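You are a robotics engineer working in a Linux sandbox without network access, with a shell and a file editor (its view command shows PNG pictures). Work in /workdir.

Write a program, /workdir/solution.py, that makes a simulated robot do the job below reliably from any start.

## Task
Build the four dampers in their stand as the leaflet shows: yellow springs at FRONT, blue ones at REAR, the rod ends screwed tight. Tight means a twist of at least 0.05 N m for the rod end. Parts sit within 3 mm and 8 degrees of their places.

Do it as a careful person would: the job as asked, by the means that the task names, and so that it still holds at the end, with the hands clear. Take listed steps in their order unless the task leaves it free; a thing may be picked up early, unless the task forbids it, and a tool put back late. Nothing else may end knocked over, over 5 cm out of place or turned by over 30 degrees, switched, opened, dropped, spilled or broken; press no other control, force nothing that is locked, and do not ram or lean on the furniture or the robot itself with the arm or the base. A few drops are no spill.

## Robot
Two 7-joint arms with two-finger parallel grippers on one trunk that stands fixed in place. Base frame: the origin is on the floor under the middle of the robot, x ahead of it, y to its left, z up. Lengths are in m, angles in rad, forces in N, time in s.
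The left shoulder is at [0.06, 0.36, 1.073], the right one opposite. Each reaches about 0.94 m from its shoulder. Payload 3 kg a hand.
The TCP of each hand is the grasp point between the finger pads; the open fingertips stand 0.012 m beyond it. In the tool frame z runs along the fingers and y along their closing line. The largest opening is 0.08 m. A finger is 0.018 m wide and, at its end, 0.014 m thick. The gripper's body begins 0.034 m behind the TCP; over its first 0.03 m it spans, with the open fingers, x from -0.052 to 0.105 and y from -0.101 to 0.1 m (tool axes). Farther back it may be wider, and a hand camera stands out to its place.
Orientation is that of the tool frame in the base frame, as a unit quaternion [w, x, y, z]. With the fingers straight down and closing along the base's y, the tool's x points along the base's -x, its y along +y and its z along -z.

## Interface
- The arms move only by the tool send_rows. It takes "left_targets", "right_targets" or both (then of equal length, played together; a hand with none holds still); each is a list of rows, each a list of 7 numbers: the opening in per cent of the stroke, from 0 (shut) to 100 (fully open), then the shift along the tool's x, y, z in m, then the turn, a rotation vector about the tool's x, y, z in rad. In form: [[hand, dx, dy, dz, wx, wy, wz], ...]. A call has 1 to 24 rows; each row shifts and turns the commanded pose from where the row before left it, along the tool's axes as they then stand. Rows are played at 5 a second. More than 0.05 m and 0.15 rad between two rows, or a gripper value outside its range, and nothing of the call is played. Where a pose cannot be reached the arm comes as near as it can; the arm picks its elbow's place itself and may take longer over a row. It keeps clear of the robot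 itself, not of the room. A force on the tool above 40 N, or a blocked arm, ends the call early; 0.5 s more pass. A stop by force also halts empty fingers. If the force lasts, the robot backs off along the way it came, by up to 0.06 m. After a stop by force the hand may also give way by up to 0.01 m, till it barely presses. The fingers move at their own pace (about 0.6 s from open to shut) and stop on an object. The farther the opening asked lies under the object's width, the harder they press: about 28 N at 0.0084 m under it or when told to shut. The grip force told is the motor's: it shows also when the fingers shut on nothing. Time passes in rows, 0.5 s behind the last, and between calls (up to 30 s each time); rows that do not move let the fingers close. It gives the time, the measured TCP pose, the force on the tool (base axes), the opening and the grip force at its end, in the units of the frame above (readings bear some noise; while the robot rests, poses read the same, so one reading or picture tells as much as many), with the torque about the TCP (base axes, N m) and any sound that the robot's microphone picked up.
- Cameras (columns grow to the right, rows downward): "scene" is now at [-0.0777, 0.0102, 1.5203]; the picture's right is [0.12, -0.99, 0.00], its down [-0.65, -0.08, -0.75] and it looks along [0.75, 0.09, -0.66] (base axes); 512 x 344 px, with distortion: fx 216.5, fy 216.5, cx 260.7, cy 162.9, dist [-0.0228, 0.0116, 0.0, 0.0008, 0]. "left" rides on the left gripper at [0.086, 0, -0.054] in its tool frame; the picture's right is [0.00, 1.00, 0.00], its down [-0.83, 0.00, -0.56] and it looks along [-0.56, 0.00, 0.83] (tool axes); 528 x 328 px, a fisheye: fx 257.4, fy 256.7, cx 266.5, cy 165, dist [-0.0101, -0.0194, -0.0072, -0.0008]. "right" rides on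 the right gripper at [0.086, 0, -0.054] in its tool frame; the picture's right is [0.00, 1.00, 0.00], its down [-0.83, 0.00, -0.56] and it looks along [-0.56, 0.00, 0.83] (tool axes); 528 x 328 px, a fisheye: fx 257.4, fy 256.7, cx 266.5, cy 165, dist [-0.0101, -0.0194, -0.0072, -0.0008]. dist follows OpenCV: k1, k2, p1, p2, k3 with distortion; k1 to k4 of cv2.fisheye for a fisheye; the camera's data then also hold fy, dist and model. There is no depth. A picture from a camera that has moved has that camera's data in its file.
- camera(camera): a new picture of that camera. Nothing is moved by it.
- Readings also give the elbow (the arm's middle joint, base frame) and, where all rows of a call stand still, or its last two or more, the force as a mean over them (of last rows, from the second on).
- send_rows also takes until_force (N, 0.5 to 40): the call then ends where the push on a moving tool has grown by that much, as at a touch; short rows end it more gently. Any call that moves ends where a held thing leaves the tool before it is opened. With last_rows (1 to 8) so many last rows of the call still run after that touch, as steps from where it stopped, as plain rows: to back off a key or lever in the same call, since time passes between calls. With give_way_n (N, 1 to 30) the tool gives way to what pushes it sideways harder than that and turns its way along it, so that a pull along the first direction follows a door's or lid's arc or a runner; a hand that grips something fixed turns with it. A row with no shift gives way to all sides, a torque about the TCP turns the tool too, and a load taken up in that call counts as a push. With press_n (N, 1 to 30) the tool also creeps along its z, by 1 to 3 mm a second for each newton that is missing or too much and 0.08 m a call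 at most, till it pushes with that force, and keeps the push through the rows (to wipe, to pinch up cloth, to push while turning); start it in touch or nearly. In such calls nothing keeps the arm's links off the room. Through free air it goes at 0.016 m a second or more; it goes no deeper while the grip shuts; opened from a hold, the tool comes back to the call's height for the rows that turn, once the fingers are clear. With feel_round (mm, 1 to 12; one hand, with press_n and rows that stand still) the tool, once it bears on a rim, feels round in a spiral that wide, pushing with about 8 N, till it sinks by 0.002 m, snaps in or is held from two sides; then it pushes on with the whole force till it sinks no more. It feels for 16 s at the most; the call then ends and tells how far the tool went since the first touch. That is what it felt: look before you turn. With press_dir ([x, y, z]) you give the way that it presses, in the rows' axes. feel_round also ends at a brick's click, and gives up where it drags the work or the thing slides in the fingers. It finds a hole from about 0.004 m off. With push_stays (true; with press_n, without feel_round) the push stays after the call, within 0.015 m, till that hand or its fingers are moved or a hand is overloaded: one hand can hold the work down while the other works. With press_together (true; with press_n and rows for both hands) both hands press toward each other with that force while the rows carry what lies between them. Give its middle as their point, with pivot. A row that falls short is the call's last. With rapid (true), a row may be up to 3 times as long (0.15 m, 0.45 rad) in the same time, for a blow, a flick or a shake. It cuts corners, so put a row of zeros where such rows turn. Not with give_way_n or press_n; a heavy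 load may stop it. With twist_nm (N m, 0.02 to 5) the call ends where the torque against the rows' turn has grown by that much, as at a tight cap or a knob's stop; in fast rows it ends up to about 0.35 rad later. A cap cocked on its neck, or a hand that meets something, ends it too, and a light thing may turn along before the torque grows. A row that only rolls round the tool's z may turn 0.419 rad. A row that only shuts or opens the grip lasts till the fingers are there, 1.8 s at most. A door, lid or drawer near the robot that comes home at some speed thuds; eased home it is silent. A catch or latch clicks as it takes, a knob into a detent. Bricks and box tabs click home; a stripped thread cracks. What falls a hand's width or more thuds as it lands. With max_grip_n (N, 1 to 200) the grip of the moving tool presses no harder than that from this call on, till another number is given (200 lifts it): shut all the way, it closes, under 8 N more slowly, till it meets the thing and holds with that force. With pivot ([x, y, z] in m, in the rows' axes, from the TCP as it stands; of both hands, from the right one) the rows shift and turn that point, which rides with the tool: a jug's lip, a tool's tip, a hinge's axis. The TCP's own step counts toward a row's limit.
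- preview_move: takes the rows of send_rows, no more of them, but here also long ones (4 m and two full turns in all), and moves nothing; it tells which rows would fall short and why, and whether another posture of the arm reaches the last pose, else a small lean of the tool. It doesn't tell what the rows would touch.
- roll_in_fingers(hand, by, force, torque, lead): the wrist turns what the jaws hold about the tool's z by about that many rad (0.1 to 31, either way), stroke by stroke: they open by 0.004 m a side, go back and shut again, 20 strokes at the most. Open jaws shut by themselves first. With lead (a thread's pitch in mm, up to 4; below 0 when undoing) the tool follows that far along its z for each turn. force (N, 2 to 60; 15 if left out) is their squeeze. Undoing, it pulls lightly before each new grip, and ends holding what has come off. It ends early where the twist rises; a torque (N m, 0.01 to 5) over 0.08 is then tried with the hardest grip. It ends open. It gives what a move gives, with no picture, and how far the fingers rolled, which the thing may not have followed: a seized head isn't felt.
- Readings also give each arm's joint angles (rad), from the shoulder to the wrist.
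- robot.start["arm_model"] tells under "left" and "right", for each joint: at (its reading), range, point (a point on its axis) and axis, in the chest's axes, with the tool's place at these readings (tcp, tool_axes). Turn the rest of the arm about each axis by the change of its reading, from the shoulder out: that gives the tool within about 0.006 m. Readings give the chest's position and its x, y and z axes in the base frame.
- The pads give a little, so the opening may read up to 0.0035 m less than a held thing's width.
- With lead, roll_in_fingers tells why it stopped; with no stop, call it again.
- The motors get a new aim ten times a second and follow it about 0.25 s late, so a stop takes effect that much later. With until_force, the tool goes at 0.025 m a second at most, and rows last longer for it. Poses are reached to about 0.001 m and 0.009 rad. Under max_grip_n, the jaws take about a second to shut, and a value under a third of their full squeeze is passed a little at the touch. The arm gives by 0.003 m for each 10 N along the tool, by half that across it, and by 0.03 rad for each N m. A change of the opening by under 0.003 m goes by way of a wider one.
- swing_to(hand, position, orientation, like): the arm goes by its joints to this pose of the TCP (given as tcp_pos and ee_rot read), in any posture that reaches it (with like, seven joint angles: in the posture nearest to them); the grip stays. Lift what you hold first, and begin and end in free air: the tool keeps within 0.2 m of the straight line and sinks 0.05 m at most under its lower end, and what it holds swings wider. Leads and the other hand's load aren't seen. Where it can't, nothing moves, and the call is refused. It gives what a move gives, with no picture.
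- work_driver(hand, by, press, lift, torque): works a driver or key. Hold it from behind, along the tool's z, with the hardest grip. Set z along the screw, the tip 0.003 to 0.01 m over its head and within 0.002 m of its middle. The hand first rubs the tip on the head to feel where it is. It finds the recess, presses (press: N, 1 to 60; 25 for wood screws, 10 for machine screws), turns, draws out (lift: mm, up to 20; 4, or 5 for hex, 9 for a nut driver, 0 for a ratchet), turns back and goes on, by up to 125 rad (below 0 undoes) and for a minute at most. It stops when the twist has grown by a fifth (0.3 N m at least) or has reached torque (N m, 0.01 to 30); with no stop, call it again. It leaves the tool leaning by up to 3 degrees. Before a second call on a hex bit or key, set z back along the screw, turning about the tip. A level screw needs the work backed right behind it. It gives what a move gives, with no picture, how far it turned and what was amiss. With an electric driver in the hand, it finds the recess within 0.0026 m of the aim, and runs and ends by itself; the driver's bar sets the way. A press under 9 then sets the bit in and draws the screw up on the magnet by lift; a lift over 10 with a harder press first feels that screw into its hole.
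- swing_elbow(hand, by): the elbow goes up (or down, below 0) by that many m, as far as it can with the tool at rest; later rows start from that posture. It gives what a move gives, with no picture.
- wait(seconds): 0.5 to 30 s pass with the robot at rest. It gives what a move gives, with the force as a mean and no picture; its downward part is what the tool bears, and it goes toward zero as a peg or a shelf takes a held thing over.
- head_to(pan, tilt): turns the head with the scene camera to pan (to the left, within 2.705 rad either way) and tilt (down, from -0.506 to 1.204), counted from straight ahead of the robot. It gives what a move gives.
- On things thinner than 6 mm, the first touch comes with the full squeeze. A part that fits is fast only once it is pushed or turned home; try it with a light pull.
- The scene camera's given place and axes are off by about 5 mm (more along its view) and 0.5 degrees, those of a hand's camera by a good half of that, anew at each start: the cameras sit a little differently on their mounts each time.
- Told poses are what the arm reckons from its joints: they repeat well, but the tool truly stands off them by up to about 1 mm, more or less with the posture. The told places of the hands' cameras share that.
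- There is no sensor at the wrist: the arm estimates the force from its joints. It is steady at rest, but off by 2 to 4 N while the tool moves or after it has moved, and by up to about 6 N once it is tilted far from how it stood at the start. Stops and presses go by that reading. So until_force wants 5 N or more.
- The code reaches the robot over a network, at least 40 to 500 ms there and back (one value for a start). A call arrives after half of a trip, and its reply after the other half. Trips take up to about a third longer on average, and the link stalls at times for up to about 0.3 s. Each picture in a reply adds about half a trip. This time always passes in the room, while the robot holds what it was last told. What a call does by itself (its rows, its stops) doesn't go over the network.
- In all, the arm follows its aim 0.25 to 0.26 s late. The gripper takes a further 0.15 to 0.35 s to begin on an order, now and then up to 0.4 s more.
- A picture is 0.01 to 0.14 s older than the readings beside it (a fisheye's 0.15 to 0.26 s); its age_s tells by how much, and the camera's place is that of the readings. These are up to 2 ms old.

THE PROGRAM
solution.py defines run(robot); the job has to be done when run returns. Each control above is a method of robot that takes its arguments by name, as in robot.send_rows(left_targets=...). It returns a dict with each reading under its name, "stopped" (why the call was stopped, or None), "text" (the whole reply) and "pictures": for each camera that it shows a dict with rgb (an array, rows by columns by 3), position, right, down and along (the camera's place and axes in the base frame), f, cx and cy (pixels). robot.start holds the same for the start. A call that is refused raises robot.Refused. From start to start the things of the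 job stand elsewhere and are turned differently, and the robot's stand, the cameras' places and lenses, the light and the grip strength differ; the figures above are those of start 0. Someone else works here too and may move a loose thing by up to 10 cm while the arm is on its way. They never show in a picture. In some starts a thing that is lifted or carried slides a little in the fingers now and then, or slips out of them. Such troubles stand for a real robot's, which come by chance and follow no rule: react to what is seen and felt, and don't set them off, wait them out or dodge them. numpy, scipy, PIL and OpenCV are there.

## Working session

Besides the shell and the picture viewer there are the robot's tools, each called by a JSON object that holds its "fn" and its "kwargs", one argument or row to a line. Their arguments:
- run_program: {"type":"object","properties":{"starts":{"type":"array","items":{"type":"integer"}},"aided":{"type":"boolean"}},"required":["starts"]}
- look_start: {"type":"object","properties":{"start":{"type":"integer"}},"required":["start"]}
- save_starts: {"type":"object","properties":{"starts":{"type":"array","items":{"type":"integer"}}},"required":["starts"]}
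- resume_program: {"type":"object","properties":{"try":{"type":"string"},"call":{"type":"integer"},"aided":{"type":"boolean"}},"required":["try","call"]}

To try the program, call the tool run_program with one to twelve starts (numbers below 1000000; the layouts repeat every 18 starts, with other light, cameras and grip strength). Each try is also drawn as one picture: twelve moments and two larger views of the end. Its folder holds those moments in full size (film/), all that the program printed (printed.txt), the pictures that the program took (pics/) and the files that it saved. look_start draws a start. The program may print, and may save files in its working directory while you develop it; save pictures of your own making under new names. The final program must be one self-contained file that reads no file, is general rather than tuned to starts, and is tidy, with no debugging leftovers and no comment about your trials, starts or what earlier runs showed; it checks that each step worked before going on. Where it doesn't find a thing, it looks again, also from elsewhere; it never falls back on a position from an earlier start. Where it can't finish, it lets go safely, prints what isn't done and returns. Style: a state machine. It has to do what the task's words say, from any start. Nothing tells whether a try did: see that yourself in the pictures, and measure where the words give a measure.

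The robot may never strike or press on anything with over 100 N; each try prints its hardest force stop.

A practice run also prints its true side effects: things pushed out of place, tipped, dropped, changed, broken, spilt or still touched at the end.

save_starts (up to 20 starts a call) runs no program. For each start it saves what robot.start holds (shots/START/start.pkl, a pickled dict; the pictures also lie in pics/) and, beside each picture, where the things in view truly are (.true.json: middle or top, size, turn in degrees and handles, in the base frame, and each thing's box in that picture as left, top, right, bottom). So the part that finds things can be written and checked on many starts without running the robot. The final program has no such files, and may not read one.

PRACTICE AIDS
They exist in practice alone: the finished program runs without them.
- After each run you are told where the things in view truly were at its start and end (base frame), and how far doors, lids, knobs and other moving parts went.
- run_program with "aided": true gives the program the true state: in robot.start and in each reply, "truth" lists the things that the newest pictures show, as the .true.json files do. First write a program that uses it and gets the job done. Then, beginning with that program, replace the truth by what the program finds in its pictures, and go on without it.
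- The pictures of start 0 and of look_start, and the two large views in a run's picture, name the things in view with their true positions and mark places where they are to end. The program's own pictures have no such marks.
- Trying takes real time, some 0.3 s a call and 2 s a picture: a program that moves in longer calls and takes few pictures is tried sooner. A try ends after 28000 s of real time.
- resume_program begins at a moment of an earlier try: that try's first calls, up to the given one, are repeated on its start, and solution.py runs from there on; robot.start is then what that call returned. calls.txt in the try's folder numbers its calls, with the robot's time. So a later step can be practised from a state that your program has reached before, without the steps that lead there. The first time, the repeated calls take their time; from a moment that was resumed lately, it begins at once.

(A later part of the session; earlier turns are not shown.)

{"fn": "resume_program", "kwargs": {
  "try": "062_start112",
  "call": 651,
  "aided": true
}}

```text
start 112: the program ran to its end; ended at 1101 s after 11 calls; force stops 0; side effects: sk end0 is still touched; picture: runs/068_start112/film.png
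truly, at the start (base frame, m): damper body middle [0.768, 0.419, 0.793], turned -61.0 degrees; damper spring middle [0.66, 0.295, 0.778], turned -93.0 degrees; spring cup middle [0.662, -0.172, 0.758], turned -63.0 degrees; damper body middle [0.789, 0.38, 0.793], turned -61.0 degrees; damper spring middle [0.655, 0.208, 0.778], turned -93.0 degrees; spring cup middle [0.682, -0.211, 0.758], turned -63.0 degrees; damper body middle [0.811, 0.342, 0.793], turned -61.0 degrees; damper spring middle [0.653, 0.164, 0.778], turned -93.0 degrees; spring cup middle [0.702, -0.25, 0.758], turned -63.0 degrees; damper body middle [0.832, 0.304, 0.793], turned -61.0 degrees; damper spring middle [0.658, 0.252, 0.778], turned -93.0 degrees; spring cup middle [0.723, -0.289, 0.758], turned -63.0 degrees; rod end middle [0.623, -0.192, 0.765], turned -63.0 degrees; rod end middle [0.643, -0.231, 0.765], turned -63.0 degrees; rod end middle [0.663, -0.27, 0.765], turned -63.0 degrees; rod end middle [0.683, -0.309, 0.765], turned -63.0 degrees
truly, at the end (base frame, m): damper body middle [0.767, -0.056, 0.799], turned -85.0 degrees; damper spring middle [0.764, 0.118, 0.804], turned -125.0 degrees; spring cup middle [0.768, -0.06, 0.833], turned -48.0 degrees; damper body middle [0.765, 0.007, 0.797], turned -90.0 degrees; damper spring middle [0.765, 0.062, 0.804], turned -130.0 degrees; spring cup middle [0.765, 0.008, 0.832], turned -48.0 degrees; damper body middle [0.765, 0.062, 0.797], turned -89.0 degrees; damper spring middle [0.765, 0.008, 0.804], turned -103.0 degrees; spring cup middle [0.764, 0.062, 0.832], turned -20.0 degrees; damper body middle [0.765, 0.118, 0.797], turned -90.0 degrees; damper spring middle [0.767, -0.056, 0.805], turned -103.0 degrees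; spring cup middle [0.765, 0.118, 0.832], turned -21.0 degrees; rod end middle [0.769, -0.064, 0.852], turned -154.0 degrees; rod end middle [0.765, 0.118, 0.856], turned 30.0 degrees; rod end middle [0.765, 0.007, 0.856], turned 10.0 degrees; rod end middle [0.765, 0.062, 0.856], turned 28.0 degrees
652 start eye [  3. -11.  17.] w 11.0 0.1 [765.1 -48.4 869.4] lag 0.0 Fz 2.5 [764, -54, 798] y-100 t6 [763, -59, 852] y-172 t6 
653 eased eye [  2. -11.  17.] w 11.0 0.1 [764.3 -47.9 869. ] lag -0.3 Fz 1.9 [766, -53, 798] y-83 t6 [767, -59, 852] y-154 t6 
654 down2 eye [  2. -11.  17.] w 11.0 0.1 [764.4 -47.6 868.9] lag 1.6 Fz 5.2 [766, -53, 798] y-83 t5 [767, -58, 852] y-155 t5 
655 down4 eye [  2. -11.  17.] w 11.0 0.1 [764.5 -47.4 868.8] lag 3.5 Fz 9.2 [766, -53, 798] y-83 t5 [767, -58, 852] y-154 t5 
656 down6 eye [  2. -10.  17.] w 11.0 0.0 [764.7 -47.5 868.7] lag 5.4 Fz 11.6 [766, -53, 798] y-84 t5 [767, -58, 852] y-154 t5 
657 down8 eye [  2. -11.  17.] w 11.0 0.1 [764.8 -47.4 868.6] lag 7.3 Fz 14.9 [766, -53, 798] y-84 t5 [767, -58, 852] y-154 t5 
658 back eye [  2. -10.  17.] w 11.0 0.0 [764.5 -47.6 868.7] lag -0.6 Fz 2.8 [766, -53, 798] y-84 t5 [767, -58, 852] y-154 t5 
659 shut eye [ 3. -4. 17.] w 0.0 33.6 [765.5 -50.6 868.5] lag -0.8 Fz 1.4 [765, -52, 798] y-84 t4 [765, -56, 852] y-154 t4 
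660 12 eye [  3. -11.  17.] w 11.5 0.2 [763.7 -47.9 868.9] lag -0.4 Fz 3.1 [766, -54, 798] y-84 t6 [766, -59, 852] y-154 t6 
661 20 eye [  2. -15.  17.] w 19.5 0.1 [762.4 -45.8 868.9] lag -0.4 Fz 1.5 [766, -54, 798] y-85 t6 [767, -60, 852] y-154 t6 
662 30 eye [  2. -20.  17.] w 29.0 0.0 [762.5 -45.  869. ] lag -0.3 Fz 1.4 [767, -56, 799] y-85 t9 [769, -64, 852] y-154 t9
```

```bash
cd /workdir && ls && wc -l src/*.py && cat mk.sh && diff -r src tmp/src_061
```

```text
crop.py
dev
dr.sh
mk.sh
mont.py
notes.sh
pics
pr.sh
res.sh
runs
shots
show.sh
solution.py
src
src_old
start0
sum.sh
tmp
   71 src/c0.py
   57 src/p0.py
  192 src/p1.py
  299 src/p2.py
  283 src/p3.py
  668 src/p4.py
 1570 total
#!/bin/bash
cd /workdir; cat src/p0.py src/c0.py src/p1.py $(ls src/p2.py 2>/dev/null) src/p3.py "$@" > solution.py; python3 -c "import ast;ast.parse(open('solution.py').read())"
diff -r src/p3.py tmp/src_061/p3.py
110,112d109
<     def elbow_out(self):
<         return abs(self.read("joint angles")[2]) > 0.7
< 
242,244c239
<     usual, slim, _ = part.spec.jaws
<     thickness = max(2 * radius for z, radius, half, axis, _ in part.shape
<                     if axis == 2 and abs(z - height) < half + 0.01)
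---
>     usual, thickness, _ = part.spec.jaws
251c246
<         yield 400 * lift, place, tool_axes(yaw + skew, pitch), np.clip(usual + span - slim, usual, STROKE)
---
>         yield 400 * lift, place, tool_axes(yaw + skew, pitch), np.clip(usual + span - thickness, usual, STROKE)
diff -r src/p4.py tmp/src_061/p4.py
186c186
<         if self.held is None and self.arm.elbow_out():
---
>         if self.held is None and abs(self.arm.read("joint angles")[2]) > 0.7:
250c250
<         self.arm.set_jaws(max(self.held.spec.jaws[0], self.arm.width() + 0.008))
---
>         self.arm.set_jaws(self.held.spec.jaws[0])
576,577d575
<         if self.arm.elbow_out():
<             self.arm.raise_elbow()
628d625
<         self.check_grip()
```

```bash
cd /workdir && cat src/p4.py
```

```text
# ---------------------------------------------------------------- the job

class Job:
    """The state machine. Each state is a method that gives the next state."""

    def __init__(self, robot):
        self.robot = robot
        self.arms = {hand: Arm(robot, hand) for hand in HANDS}
        self.arm = self.arms["left"]
        self.stand = {}  # the stand's x, y, z and yaw, as each arm sees them
        self.step = STEPS[0]
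        self.done = set()
        self.setbacks = Counter()
        self.stock = []  # the parts seen on the bench
        self.pegs = []  # the parts as they have stood in their trays
        self.grasp = None
        self.after_pick = None  # the state that takes over the picked part
        self.held = None  # the part between the fingers, in the tool frame
        self.eye = None  # the rod end that is being screwed down

    def run(self):
        state = self.find_stand
        while state:
            try:
                state = state()
            except (Trouble, self.robot.Refused) as trouble:
                print(f"{state.__name__}: {trouble}")
                if state == self.finish:
                    break
                self.setbacks[self.step] += 1
                state = self.recover if self.setbacks[self.step] < PATIENCE + 4 else self.finish
        for what, socket in STEPS:
            if (what, socket) not in self.done:
                print(f"Not done: {what} of damper {socket + 1}, counted from FRONT.")
        if len(self.done) == len(STEPS):
            print("All four dampers are built and tight.")

    # ------------------------------------------------------------ what is where

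    def seat(self, kind, socket, view=None):
        """A part where it belongs. A view ties that place to the arm's present posture."""
        stand = self.stand[self.arm.hand]
        if view:
            seen, _, share = fit_stand([view], stand, STAND_ONLY)
            stand = seen if share > 0.45 else stand
        axes = turn(UP * (stand[3] + np.pi / 2))
        return Part(kind, stand[:3] + axes @ [(1.5 - socket) * SOCKET_PITCH, 0, KINDS[kind].seat], axes)

    def built(self, socket):
        """The kinds in a socket, from the bottom up."""
        return list(takewhile(lambda kind: (kind, socket) in self.done, DAMPERS[socket]))

    def obstacles(self, part, open_socket=None):
        """Points of all that a hand with this part must miss, but for what stands in one socket."""
        stand = self.stand[self.arm.hand]
        plate = shifts_within(PLATE_HALF * [1, 1, 0], 0.0104, turn(UP * stand[3])) - 2 * BLOCK_HALF[2] * UP
        leaflet = BENCH_MIDDLE + [BENCH_HALF[0] + 0.01, 0, 0.15] + shifts_within((0, 0.22, 0.15), 0.02)
        points = [stand[:3] + plate, leaflet]
        points += [other.hull() for other in self.stock if other is not part]
        for peg in self.pegs:
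            if not part.stands() or np.linalg.norm(peg.foot - part.foot) > 0.15:
                base = np.r_[peg.foot[:2], BENCH_MIDDLE[2] + TRAY_HEIGHT]
                points += [base + shifts_within((1, 1, 0), 1 / 3, peg.axes * TRAY_RIM), [base + UP * TRAY_HEIGHT]]
        for socket in range(4):
            points.append(self.seat("body", socket).at(-KINDS["body"].seat) + shifts_within((0.013, 0.013, 0), 0.013))
            points += [self.seat(kind, socket).hull() for kind in self.built(socket) if socket != open_socket]
        return np.concatenate(points)

    def hand_for(self, place):
        """The arm that reaches a place more easily."""
        return max(HANDS, key=lambda hand: self.arms[hand].slack(place, tool_axes()))

    # ------------------------------------------------------------ looking

    def survey(self):
        """Pictures of this arm's half of the bench, from other places after each setback."""
        side, attempt, views = SIDE[self.arm.hand], self.setbacks[self.step], []
        self.arm.rise()
        self.arm.opening = STROKE
        for ahead, aside, yaw in ((-0.155, 0.36, 0.0), (-0.04, 0.26, -0.3), (-0.12, 0.1, 0.0)):
            place = BENCH_MIDDLE + [ahead, aside * side, 0.24] + 0.04 * min(attempt, 1) * heading(2.4 * attempt)
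            self.arm.travel(place, tool_axes(yaw * side + 0.4 * np.sin(2 * attempt), 0.05))
            views.append(self.arm.look())
        return views

    def look_at_stand(self, stand):
        """Pictures of the stand with the camera turned and tilted in several ways."""
        side, views = SIDE[self.arm.hand], []
        for yaw, pitch, back in ((0, 0.4, 0.09), (0.9, 0, 0.02), (0, -0.15, 0.03), (-1.3, 0.2, 0.05), (-2.4, 0, 0.01)):
            place = stand[:3] + [-0.01, 0.02 * side, 0.135] - back * heading(yaw * side)
            self.arm.move(place, tool_axes(yaw * side, pitch))
            views.append(self.arm.look())
        return views

    def without_dampers(self, views):
        """Blinds views to what is built already."""
        for view, socket in product(views, range(4)):
            if self.built(socket):
                body = self.seat("body", socket)
                view.hide(body.at(0.0045) + shifts_within((1, 1, 1), 1, body.axes * [0.017, 0.015, BLOCK_HALF[2]]))
                view.hide(stack(self.built(socket), body).hull(0.004))
        return views

    def without_known(self, views):
        """Blinds views also to the parts in the trays."""
        for view, part in product(views, self.stock):
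            view.hide(part.hull(0.002))
        return self.without_dampers(views)

    def spot(self, views, sample, floor, leans):
        middle = BENCH_MIDDLE + [0, 0.45 * BENCH_HALF[1] * SIDE[self.arm.hand], 0]
        return spot_parts(views, resting_poses(sample, floor, leans), middle, BENCH_HALF * [1, 0.55])

    def take_stock(self, hand):
        """Notes the parts in the trays on one side of the bench. Gives the views."""
        self.use(hand)
        views = self.without_dampers(self.survey())
        self.stock = [part for part in self.stock if part.spec.hand != hand]
        for kind in KINDS:
            if KINDS[kind].hand == hand and any(step[0] == kind and step not in self.done for step in STEPS):
                taken = [part.foot for part in self.stock] + [self.seat("body", socket).foot for socket in range(4)]
                parts = self.spot(views, Part(kind), self.stand[hand][2] + KINDS[kind].tray, [0])
                self.stock += tray_row([part for part in parts if cdist([part.foot], taken).min() > 0.03], self.pegs)
        self.pegs += [part for part in self.stock
                      if all(np.linalg.norm(part.foot - peg.foot) > 0.01 for peg in self.pegs)]
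        return views

    def look_round(self, place):
        """Pictures of a place from three sides."""
        arm, views = self.arm, []
        arm.rise()
        arm.opening = STROKE
        for yaw in arm.azimuth(place) + np.array([-0.9, 0, 0.9]) + 0.3 * np.sin(2 * self.setbacks[self.step]):
            spot, axes = np.r_[place[:2], CARRY_HEIGHT] - 0.015 * heading(yaw), tool_axes(yaw, 0.1)
            arm.travel(spot - heading(arm.azimuth(spot)) * max(0.02 - arm.slack(spot, axes), 0), axes)
            views.append(arm.look())
        return views

    def top_part(self, kinds, hinge):
        """The uppermost of these kinds that is seen on the step's damper, or None."""
        socket, views = self.step[1], self.look_round(hinge)
        parts = [find_on_damper(views, self.seat(kind, socket), hinge) for kind in kinds]
        if len(parts) > 2 and not parts[1].clear(0.45):  # nothing stays up without the spring
            del parts[1:]
        return next((part for part in parts[::-1] if part.clear(0.7 if (part.kind, socket) in self.done else 1)), None)

    def next_seat(self, kind, socket, view):
        """Where a part goes on the damper as it stands in this view, which has to be about upright."""
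        seat, below = self.seat(kind, socket, view), self.built(socket)
        if below:
            damper = stack(below, seat)
            found = best_match([view], [damper], shifts_within((0.0015, 0.0015, 0), 0.0005))
            if found.match < 0.45 and view.sees(damper.hull()).mean() > 0.7:
                raise Trouble("the damper does not stand upright")
        if "cup" in below:
            cup = stack(["cup"], seat)
            found = best_match([view], [cup], shifts_within((0.002, 0.002, 0), 0.0005))
            found = fit_part([view], found, np.array([0.001, 0.001, 0.0002, 0.01, 0.01, 0.0]))
            if found.confirmed():
                return seat.posed(seat.foot + 0.7 * (found.foot - cup.foot) * [1, 1, 0])
        return seat

    def measure_held(self, view):
        """Finds how the part sits in the fingers: it may have slid or tipped since it was taken."""
        place, axes = self.arm.pose()
        part = self.held.posed(place - axes @ self.grasp.axes.T @ self.grasp.place, axes @ self.grasp.axes.T)
        frame = turn(UP * self.arm.yaw_of(place, axes))
        pivot = (place - part.foot) @ part.axes[:, 2]
        if part.kind == "cup":
            part = Part("cup", part.foot, part.axes, shape=HELD_CUP)
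        found = find_in_fingers(view, part, frame, pivot)
        if found.match > 0.35:
            self.note_held(found)

    # ------------------------------------------------------------ handling

    def use(self, hand):
        """Gives the bench to one arm."""
        self.arm, other = self.arms[hand], self.arms[OTHER[hand]]
        if np.linalg.norm(other.aim - self.arm.aim) < 0.15:
            other.set_jaws(self.grasp.opening)
            other.move(other.aim - 0.04 * other.axes[:, 2], step=0.01)
            other.raise_elbow()
            other.move(other.aim - 0.08 * other.axes[:, 2], step=0.02)
        other.park()
        if self.held is None and self.arm.elbow_out():
            self.arm.park()
        return self.arm

    def in_hand(self):
        place, axes = self.arm.pose()
        return self.held.posed(place + axes @ self.held.foot, axes @ self.held.axes)

    def note_held(self, part):
        place, axes = self.arm.pose()
        self.held = part.posed((part.foot - place) @ axes, axes.T @ part.axes)

    def close_on(self, grasp):
        """Brings a hand that hovers over a part to its grasp and shuts it."""
        arm, place = self.arms[grasp.hand], grasp.hand_at(grasp.part)[0]
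        arm.move(place, step=0.005, until_force=15)
        arm.settle(place)
        arm.set_jaws(grasp.part.spec.jaws[2])
        if not arm.holds(grasp):
            raise Trouble(f"the fingers did not get the {grasp.part.kind}")
        self.arm, self.grasp = arm, grasp
        self.note_held(grasp.part)

    def check_grip(self):
        if not self.arm.holds(self.grasp):
            raise Trouble(f"the {self.held.kind} slipped out of the fingers")

    def lift_out(self):
        self.arm.move(np.r_[self.arm.aim[:2], min(self.arm.aim[2] + 0.03, CARRY_HEIGHT)], step=0.008)
        self.check_grip()

    def carry_low(self, place, axes):
        """Carries the part to a pose. It stays low while it has room, so that it cannot fall far."""
        arm, obstacles, hull = self.arm, self.obstacles(self.grasp.part), self.held.hull()
        level = np.r_[place[:2], arm.aim[2]]

        def has_room(pose):
            return (arm.slack(*pose) > 0.012 and clearance(*pose, arm.width(), obstacles) > 0.007
                    and cdist(pose[0] + hull @ pose[1].T, obstacles).min() > 0.012)

        def route(bend):
            poses = [(spot, arm.axes) for spot in np.linspace(arm.aim, bend, 5)]
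            poses += zip(np.linspace(bend, level, 41), arm.turning(level, axes, 40))
            free = list(takewhile(has_room, poses))
            left_over = np.linalg.norm(free[-1][0] - level) if len(free) > 5 else np.inf
            return left_over + 0.5 * np.linalg.norm(bend - arm.aim), bend, free

        sidesteps = [arm.aim + 0.04 * heading(angle) for angle in middles(0, 2 * np.pi, 12)]
        sidesteps = [spot for spot in sidesteps if spot[0] > min(arm.aim[0], BENCH_MIDDLE[0])]  # not toward the edge
        cost, bend, free = min(map(route, [arm.aim] + sidesteps), key=lambda found: found[0])
        trays_known = len(self.pegs) in (8, 16)
        if trays_known and cost < np.linalg.norm(level - arm.aim):
            arm.move(bend, step=0.01)
            self.check_grip()
            arm.move(*free[-1], step=0.02)
            self.check_grip()
        if np.linalg.norm(level - arm.aim) < 0.003:
            arm.move(place, axes)
        else:
            arm.travel(place, axes)

    def let_go(self):
        """Takes the load off the part, then opens."""
        self.arm.push(self.arm.pose()[0] + UP * 0.0004)
        self.arm.set_jaws(max(self.held.spec.jaws[0], self.arm.width() + 0.008))
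        self.held = None

    def set_down(self, goal):
        axes = self.grasp.hand_at(goal)[1]
        place = goal.foot - axes @ self.held.foot
        self.arm.travel(np.r_[place[:2], CARRY_HEIGHT], axes)
        if self.arm.push(place + UP * 0.016, step=0.005, until_force=15):
            self.arm.settle(place + UP * 0.016)
            self.arm.lower(place)
        self.let_go()
        self.arm.rise()

    def lifts_damper(self, socket):
        """Tries with a light pull whether the rod end has taken the thread."""
        arm, rest = self.arm, self.arm.pose()[0]
        views = []
        for height in (0.002, 0.007):
            arm.push(rest + UP * height)
            views.append(arm.look())
        lifted = rose_with_hand(*views, stack(self.built(socket)[1:], self.seat("rod end", socket)))
        if lifted:
            arm.lower(rest)
        return lifted

    # ------------------------------------------------------------ planning

    def plan_to_seat(self, part, giving=None, from_socket=None):
        """Plans to put a part on the step's damper; giving is the grasp of a hand that holds it out."""
        goals = self.seat(*self.step).spins(2 if part.kind == "body" else 36)
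        if giving:
            hand, at_part = OTHER[giving.hand], hand_hull(*giving.hand_at(part), part.spec.jaws[1])
        else:
            hand, at_part = self.hand_for(part.foot), self.obstacles(part, from_socket)
        grips, at_goal = top_grips(part, bool(giving)), self.obstacles(part, self.step[1])
        return plan_grasp(self.arms[hand], part, grips, goals, at_goal, at_part)

    def plan_nudges(self):
        """The shifts and twists at which to try the held part. A body's lug may be turned any way."""
        nudges = [(ahead, aside, 0) for ahead, aside in NUDGES]
        obstacles = self.obstacles(self.grasp.part, self.step[1])

        def has_room(twist):
            pose = self.grasp.hand_at(self.grasp.goal.turned(turn(UP * twist)))
            return pose_cost(self.arm, *pose, self.grasp.opening, obstacles) < DETOUR_COST

        if self.step[0] == "body":
            sweep = -SIDE[self.arm.hand] * LUG_PLAY * np.arange(3, np.pi / LUG_PLAY - 2)
            nudges[1:1] = [(0, 0, k * LUG_PLAY) for k in (1, -1, 2, -2)]
            nudges += [(0, 0, twist) for twist in takewhile(has_room, sweep)]
< truncated lines 300-365 >
...esses + list(self.stand.values())]
            stand, mount, share = max(fits, key=lambda fit: fit[2])
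            if share < 0.55 or np.linalg.norm((stand - guess)[:2]) < SOCKET_PITCH / 2:
                break
            guess = stand
        if share < 0.55:
            raise Trouble("the stand is not seen clearly")
        if any(np.linalg.norm((stand - other)[:2]) > 0.01 for other in self.stand.values()):
            self.stand.clear()
            raise Trouble("the arms see the stand in different places")
        self.stand[arm.hand], arm.mount = stand, mount
        self.setbacks.clear()
        self.take_stock(arm.hand)
        return self.next_step if len(self.stand) == 2 else self.find_stand

    def next_step(self):
        """Takes the stages in their order. Within a stage, a step that keeps failing waits for the others."""
        given_up = [socket for (_, socket), count in self.setbacks.items() if count >= PATIENCE]
        for stage in STAGES:
            steps = [step for step in stage if step not in self.done and step[1] not in given_up]
            if steps:
                self.step = min(steps, key=lambda step: self.setbacks[step] > 3)
                return {"tightening": self.find_eye, "inspection": self.inspect}.get(self.step[0], self.find_part)
        return self.finish

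    def find_part(self):
        """Chooses a part from its tray. One that is missing there is looked for first, while there is most room."""
        kind = self.step[0]
        if not any(part.kind == kind for part in self.stock):
            self.take_stock(KINDS[kind].hand)
        wanted = sum(step[0] == kind and step not in self.done for step in STEPS)
        at_hand = sum(part.kind == kind for part in self.stock)
        if at_hand == 0 or at_hand < wanted and self.setbacks[self.step] < 5:
            return self.find_stray
        return self.choose_part

    def choose_part(self):
        grasps = [self.plan_to_seat(part) for part in self.stock if part.kind == self.step[0]]
        if not grasps:
            raise Trouble(f"no {self.step[0]} is seen that a hand can get at")
        self.grasp, self.after_pick = cheapest(grasps), self.carry_part
        return self.pick_part

    def find_stray(self):
        """Searches the whole bench for a part that has fallen or been moved."""
        kind, socket = self.step
        sample = whole_damper(DAMPERS[socket][1]) if ("rod end", socket) in self.done else Part(kind)
        for hand in (sample.spec.hand, OTHER[sample.spec.hand]):
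            views = self.take_stock(hand)
            guesses = [guess for floor in BENCH_MIDDLE[2] + np.array([0, TRAY_HEIGHT - 0.002])
                       for guess in self.spot(self.without_known(views), sample, floor, sample.spec.fallen)]
            for guess in sorted(guesses, key=lambda part: -part.match)[:3]:
                part = measure_stray(self.without_known(self.look_round(guess.at(guess.length / 2))), guess)
                if part.clear():
                    self.grasp, self.after_pick = self.plan_for_stray(part)
                    if self.grasp.cost < WORST_COST:
                        return self.pick_part
        return self.choose_part

    # ------------------------------------------------------------ states: putting a part on

    def pick_part(self):
        grasp, part = self.grasp, self.grasp.part
        if grasp.cost > WORST_COST:
            raise Trouble(f"there is no room to take the {part.kind}")
        arm = self.use(grasp.hand)
        self.stock = [other for other in self.stock if other is not part]
        place, axes = grasp.hand_at(part)
        arm.misses.append((place, axes))
        above = part.at(part.length + 0.03) - place if part.stands() else UP * 0.04
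        arm.rise()
        arm.opening = grasp.opening
        arm.travel(place + above, axes)
        found = find_again(arm.look(), part)
        if not found.confirmed():
            raise Trouble(f"the {part.kind} is no longer where it was")
        place, axes = grasp.hand_at(found)
        arm.move(place + 0.7 * above, axes)
        self.close_on(grasp._replace(part=found))
        arm.misses.pop()
        return self.after_pick

    def carry_part(self):
        axes = self.grasp.hand_at(self.grasp.goal)[1]
        self.lift_out()
        self.carry_low(self.seat(*self.step).at(KINDS[self.step[0]].entry + 0.03) - axes @ self.held.foot, axes)
        self.check_grip()
        return self.insert_part

    def insert_part(self):
        """Lowers the part to its seat; where it catches, looks again and tries a little to the side."""
        arm, (kind, socket) = self.arm, self.step
        entry, axes = KINDS[kind].entry, arm.axes
        for ahead, aside, twist in self.plan_nudges():
            view = arm.look()
            self.measure_held(view)
            if self.in_hand().lean() > 0.06:
                axes = tipped(axes @ self.held.axes[:, 2]).T @ axes
            turned = turn(UP * twist) @ axes
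            place = (self.next_seat(kind, socket, view).foot - turned @ self.held.foot
                     + turn(UP * arm.yaw_of(arm.aim, axes)) @ [ahead, aside, 0] * MM)
            arm.settle(place + UP * (entry + 0.005), turned)
            high = arm.lower(place, entry * (kind == "body"))
            self.check_grip()
            if high < max(0.003, entry / 3) and (kind != "rod end" or self.lifts_damper(socket)):
                self.let_go()
                return self.check_part
            arm.move(place + UP * (max(entry, high) + 0.02), step=0.005)
        raise Trouble(f"the {kind} does not go in")

    def check_part(self):
        arm, (kind, socket) = self.arm, self.step
        arm.move(np.r_[arm.aim[:2], CARRY_HEIGHT - 0.035], step=0.008)
        view = arm.look()
        seat = self.seat(kind, socket, view)
        found = best_match([view], seat.spins(12 if kind == "rod end" else 1, np.pi),
                           shifts_within((0.0015, 0.0015, 0.001), 0.0005))
        if not found.confirmed():
            raise Trouble(f"the {kind} is not seen in its place")
        self.done.add(self.step)
        return self.next_step

    # ------------------------------------------------------------ states: screwing a rod end down

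    def measure_eye(self):
        """Looks at the step's rod end with the nearer arm. Gives it and how far it is screwed down."""
        place = self.seat("rod end", self.step[1]).foot
        self.use(self.hand_for(place))
        views = self.look_round(place)
        seat = self.seat("rod end", self.step[1], views[1])
        eye = best_match(views, seat.spins(24, np.pi), shifts_within((0.0015, 0.0015, 0.003), 0.0005) - UP * 0.002)
        eye = fit_part(views, eye, np.array([0.0005, 0.0005, 0.001, 0.005, 0.005, 0.1]))
        if not eye.confirmed():
            raise Trouble("the rod end is not seen on its rod")
        return eye, seat.foot[2] - eye.foot[2]

    def find_eye(self):
        self.eye, _ = self.measure_eye()
        self.arm.set_gap(RUNNING_GAP)
        return self.run_down

    def run_down(self):
        """Turns the rod end till it is snug, with the jaws as a spanner that is lifted off between half turns."""
        arm, socket = self.arm, self.step[1]
        first = arm.middle_yaw(self.eye.foot) + 2.5
        yaw, sunk = self.eye.yaw(), self.seat("rod end", socket).foot[2] - self.eye.foot[2]
        trust = 0.0  # how much better another yaw has to match than the expected one
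        for _ in range(24):
            yaw, height = first - (first - yaw) % np.pi, 0.029 - np.clip(sunk, 0, THREAD_TRAVEL)
            arm.move(self.seat("rod end", socket).at(height + 0.014), tool_axes(yaw), swing=0.14)
            view = arm.look()
            seat = self.next_seat("rod end", socket, view)
            shifts = shifts_within((0.002, 0.002, 0.003), 0.0005) - UP * 0.002
            eye = best_match([view], seat.spins(24, np.pi), shifts)
            expected = best_match([view], [seat.posed(seat.foot, turn(UP * yaw))], shifts)
            if abs(wrap(eye.yaw() - yaw, np.pi)) > 0.4 and eye.match > expected.match + trust:
                yaw = eye.yaw()
                continue
            place = seat.at(height)
            arm.settle(place + UP * 0.011)
            arm.push(place + UP * 0.005)
            if arm.pose()[0][2] - arm.aim[2] > 0.0018:
                raise Trouble("the jaws do not go over the rod end's eye")
            arm.move(place, step=0.003)
            while yaw > first - 3.55 and arm.twist() < SNUG and arm.width() < 0.0128:
                angle = arm.roll(min(0.3 if arm.twist() > 0.016 else 0.7, yaw - first + 3.6))
                yaw, sunk = yaw - angle, sunk + angle * THREAD_LEAD
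            snug = arm.twist() >= SNUG or arm.width() >= 0.0128
            yaw, trust = self.ease_off(0.35), 0.13
            if snug:
                return self.tighten
            arm.move(place + UP * 0.014, step=0.004)
        raise Trouble("the rod end does not run down")

    def ease_off(self, play):
        """Turns the jaws back till they bear no load, then to the middle of their play. Gives their yaw."""
        arm = self.arm
        for _ in range(12):
            if arm.read("grasp_force") < 1.5:
                break
            arm.roll(-0.1)
        yaw = arm.yaw_of(arm.aim, arm.axes) + play
        arm.move(arm.aim, tool_axes(yaw))
        return yaw

    def tighten(self):
        """Turns on with narrower jaws till two readings in a row show the full twist."""
        arm, twists = self.arm, [0.0]
        last = arm.middle_yaw(arm.aim) - 2.55
        arm.set_gap(TIGHTENING_GAP)
        while min(twists[-2:]) < TIGHT and arm.width() < 0.0128 and arm.yaw_of(arm.aim, arm.axes) > last:
            arm.roll(0.08 if twists[-1] > 0.05 else 0.2)
            twists.append(arm.twist())
        self.ease_off(0.2)
        arm.move(arm.aim + UP * 0.014, step=0.004)
        if min(twists[-2:]) < 0.9 * TIGHT:
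            raise Trouble("the rod end is not tight yet")
        self.done.add(self.step)
        return self.next_step

    def inspect(self):
        if self.measure_eye()[1] < THREAD_TRAVEL - 0.0015:
            self.done.discard(("tightening", self.step[1]))
            raise Trouble("the rod end is not all the way down")
        self.done.add(self.step)
        return self.next_step

    # ------------------------------------------------------------ states: after a mishap

    def recover(self):
        """Frees the hand: what it still holds goes back where it came from."""
        if self.arm.elbow_out():
            self.arm.raise_elbow()
        arm = self.use(self.arm.hand)
        if self.held is not None and arm.holds(self.grasp):
            with suppress(Trouble):
                if self.after_pick == self.straighten:
                    self.let_go()
                else:
                    self.set_down(self.grasp.part)
        self.held = None
        arm.set_jaws(max(arm.opening, arm.width() + 0.008, 0.02) if arm.opening < 0.03 else arm.opening)
        arm.rise()
        self.stock = [part for part in self.stock if part.kind != self.step[0]]
        return self.examine if len(self.stand) == 2 else self.find_stand

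    def examine(self):
        """Finds out what the step's socket holds, whether that is seated and whether it stands upright."""
        socket = self.step[1]
        self.use(self.hand_for(self.seat("body", socket).foot))
        hinge = self.seat("body", socket).at(0.0055)
        kinds = DAMPERS[socket][:len(self.built(socket)) + 1]
        top = self.top_part(kinds, hinge)
        for kind in kinds[kinds.index(top.kind) + 1 if top else 0:]:
            self.done -= {(kind, socket), ("tightening", socket)}
        if not top and "rod end" in kinds:  # a rod end keeps a fallen damper together
            self.done |= {(kind, socket) for kind in kinds[1:]}
        if not top or self.setbacks[self.step] >= PATIENCE:
            return self.next_step
        axis, upright = (part.at(part.length / 2) - hinge for part in (top, self.seat(top.kind, socket)))
        lean, high = np.arccos(unit(axis)[2]), np.linalg.norm(axis) - upright[2]
        if high > 0.003 + 0.015 * lean and top.kind == self.step[0] != "rod end":
            self.grasp, self.after_pick = self.plan_to_seat(top, from_socket=socket), self.carry_part
            return self.pick_part
        self.done.add((top.kind, socket))
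        if lean > 0.04:
            self.grasp, self.after_pick = self.plan_to_straighten(hinge, axis, high), self.straighten
            return self.pick_part
        return self.next_step

    def straighten(self):
        """Swings a leaning damper upright by its top."""
        place, axes = self.grasp.hand_at(self.grasp.goal)
        self.arm.move(place + UP * 0.003, axes, step=0.002, swing=0.03)
        self.arm.lower(place)
        self.let_go()
        self.setbacks[self.step] += 1
        return self.examine

    def hold_out(self):
        """Turns a fallen part's top toward the other hand."""
        self.lift_out()
        self.arm.travel(MEETING_PLACE, tool_axes())
        self.check_grip()
        self.arm.move(*self.grasp.hand_at(self.grasp.goal))
        self.check_grip()
        if self.held.kind == "body":
            self.note_held(measure_lug(self.arm.look(), self.in_hand()))
        return self.take_over

    def take_over(self):
        """The other hand measures the part that is held out, and takes it from its top."""
        taker, part, views = self.arms[OTHER[self.arm.hand]], self.in_hand(), []
        taker.opening = self.grasp.opening
        for yaw in np.array([-2.3, -1.57, -0.8]) * SIDE[taker.hand]:
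            taker.move(part.at(part.length + 0.06), tipped(part.axes[:, 2]) @ tool_axes(yaw))
            views.append(taker.look())
        found = best_match(views, [part], shifts_within((0.004, 0.004, 0.004), 0.0008))
        found = fit_part(views, found, np.array([0.002, 0.002, 0.002, 0.03, 0.03, 0.0]), pivot=part.length / 2)
        giving = self.grasp._replace(place=-self.held.foot @ self.held.axes, axes=self.held.axes.T)
        grasp = self.plan_to_seat(found if found.match > 0.4 else part, giving)
        if grasp.cost > WORST_COST:
            raise Trouble(f"there is no room to take the {part.kind} over")
        place, axes = grasp.hand_at(grasp.part)
        taker.move(taker.aim, axes)
        taker.move(place + 0.03 * grasp.part.axes[:, 2], step=0.01)
        self.close_on(grasp)
        self.grasp = grasp._replace(part=grasp.goal.posed(np.r_[MEETING_PLACE[:2], BENCH_MIDDLE[2]]))  # to put it down
        self.use(taker.hand)
        return self.carry_part

    def lay_aside(self):
        self.set_down(self.grasp.goal)
        self.setbacks[self.step] += 1
        return self.next_step

    def finish(self):
        if self.held is not None:
            self.recover()
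        self.use(self.arm.hand).park()


def run(robot):
    Job(robot).run()
```

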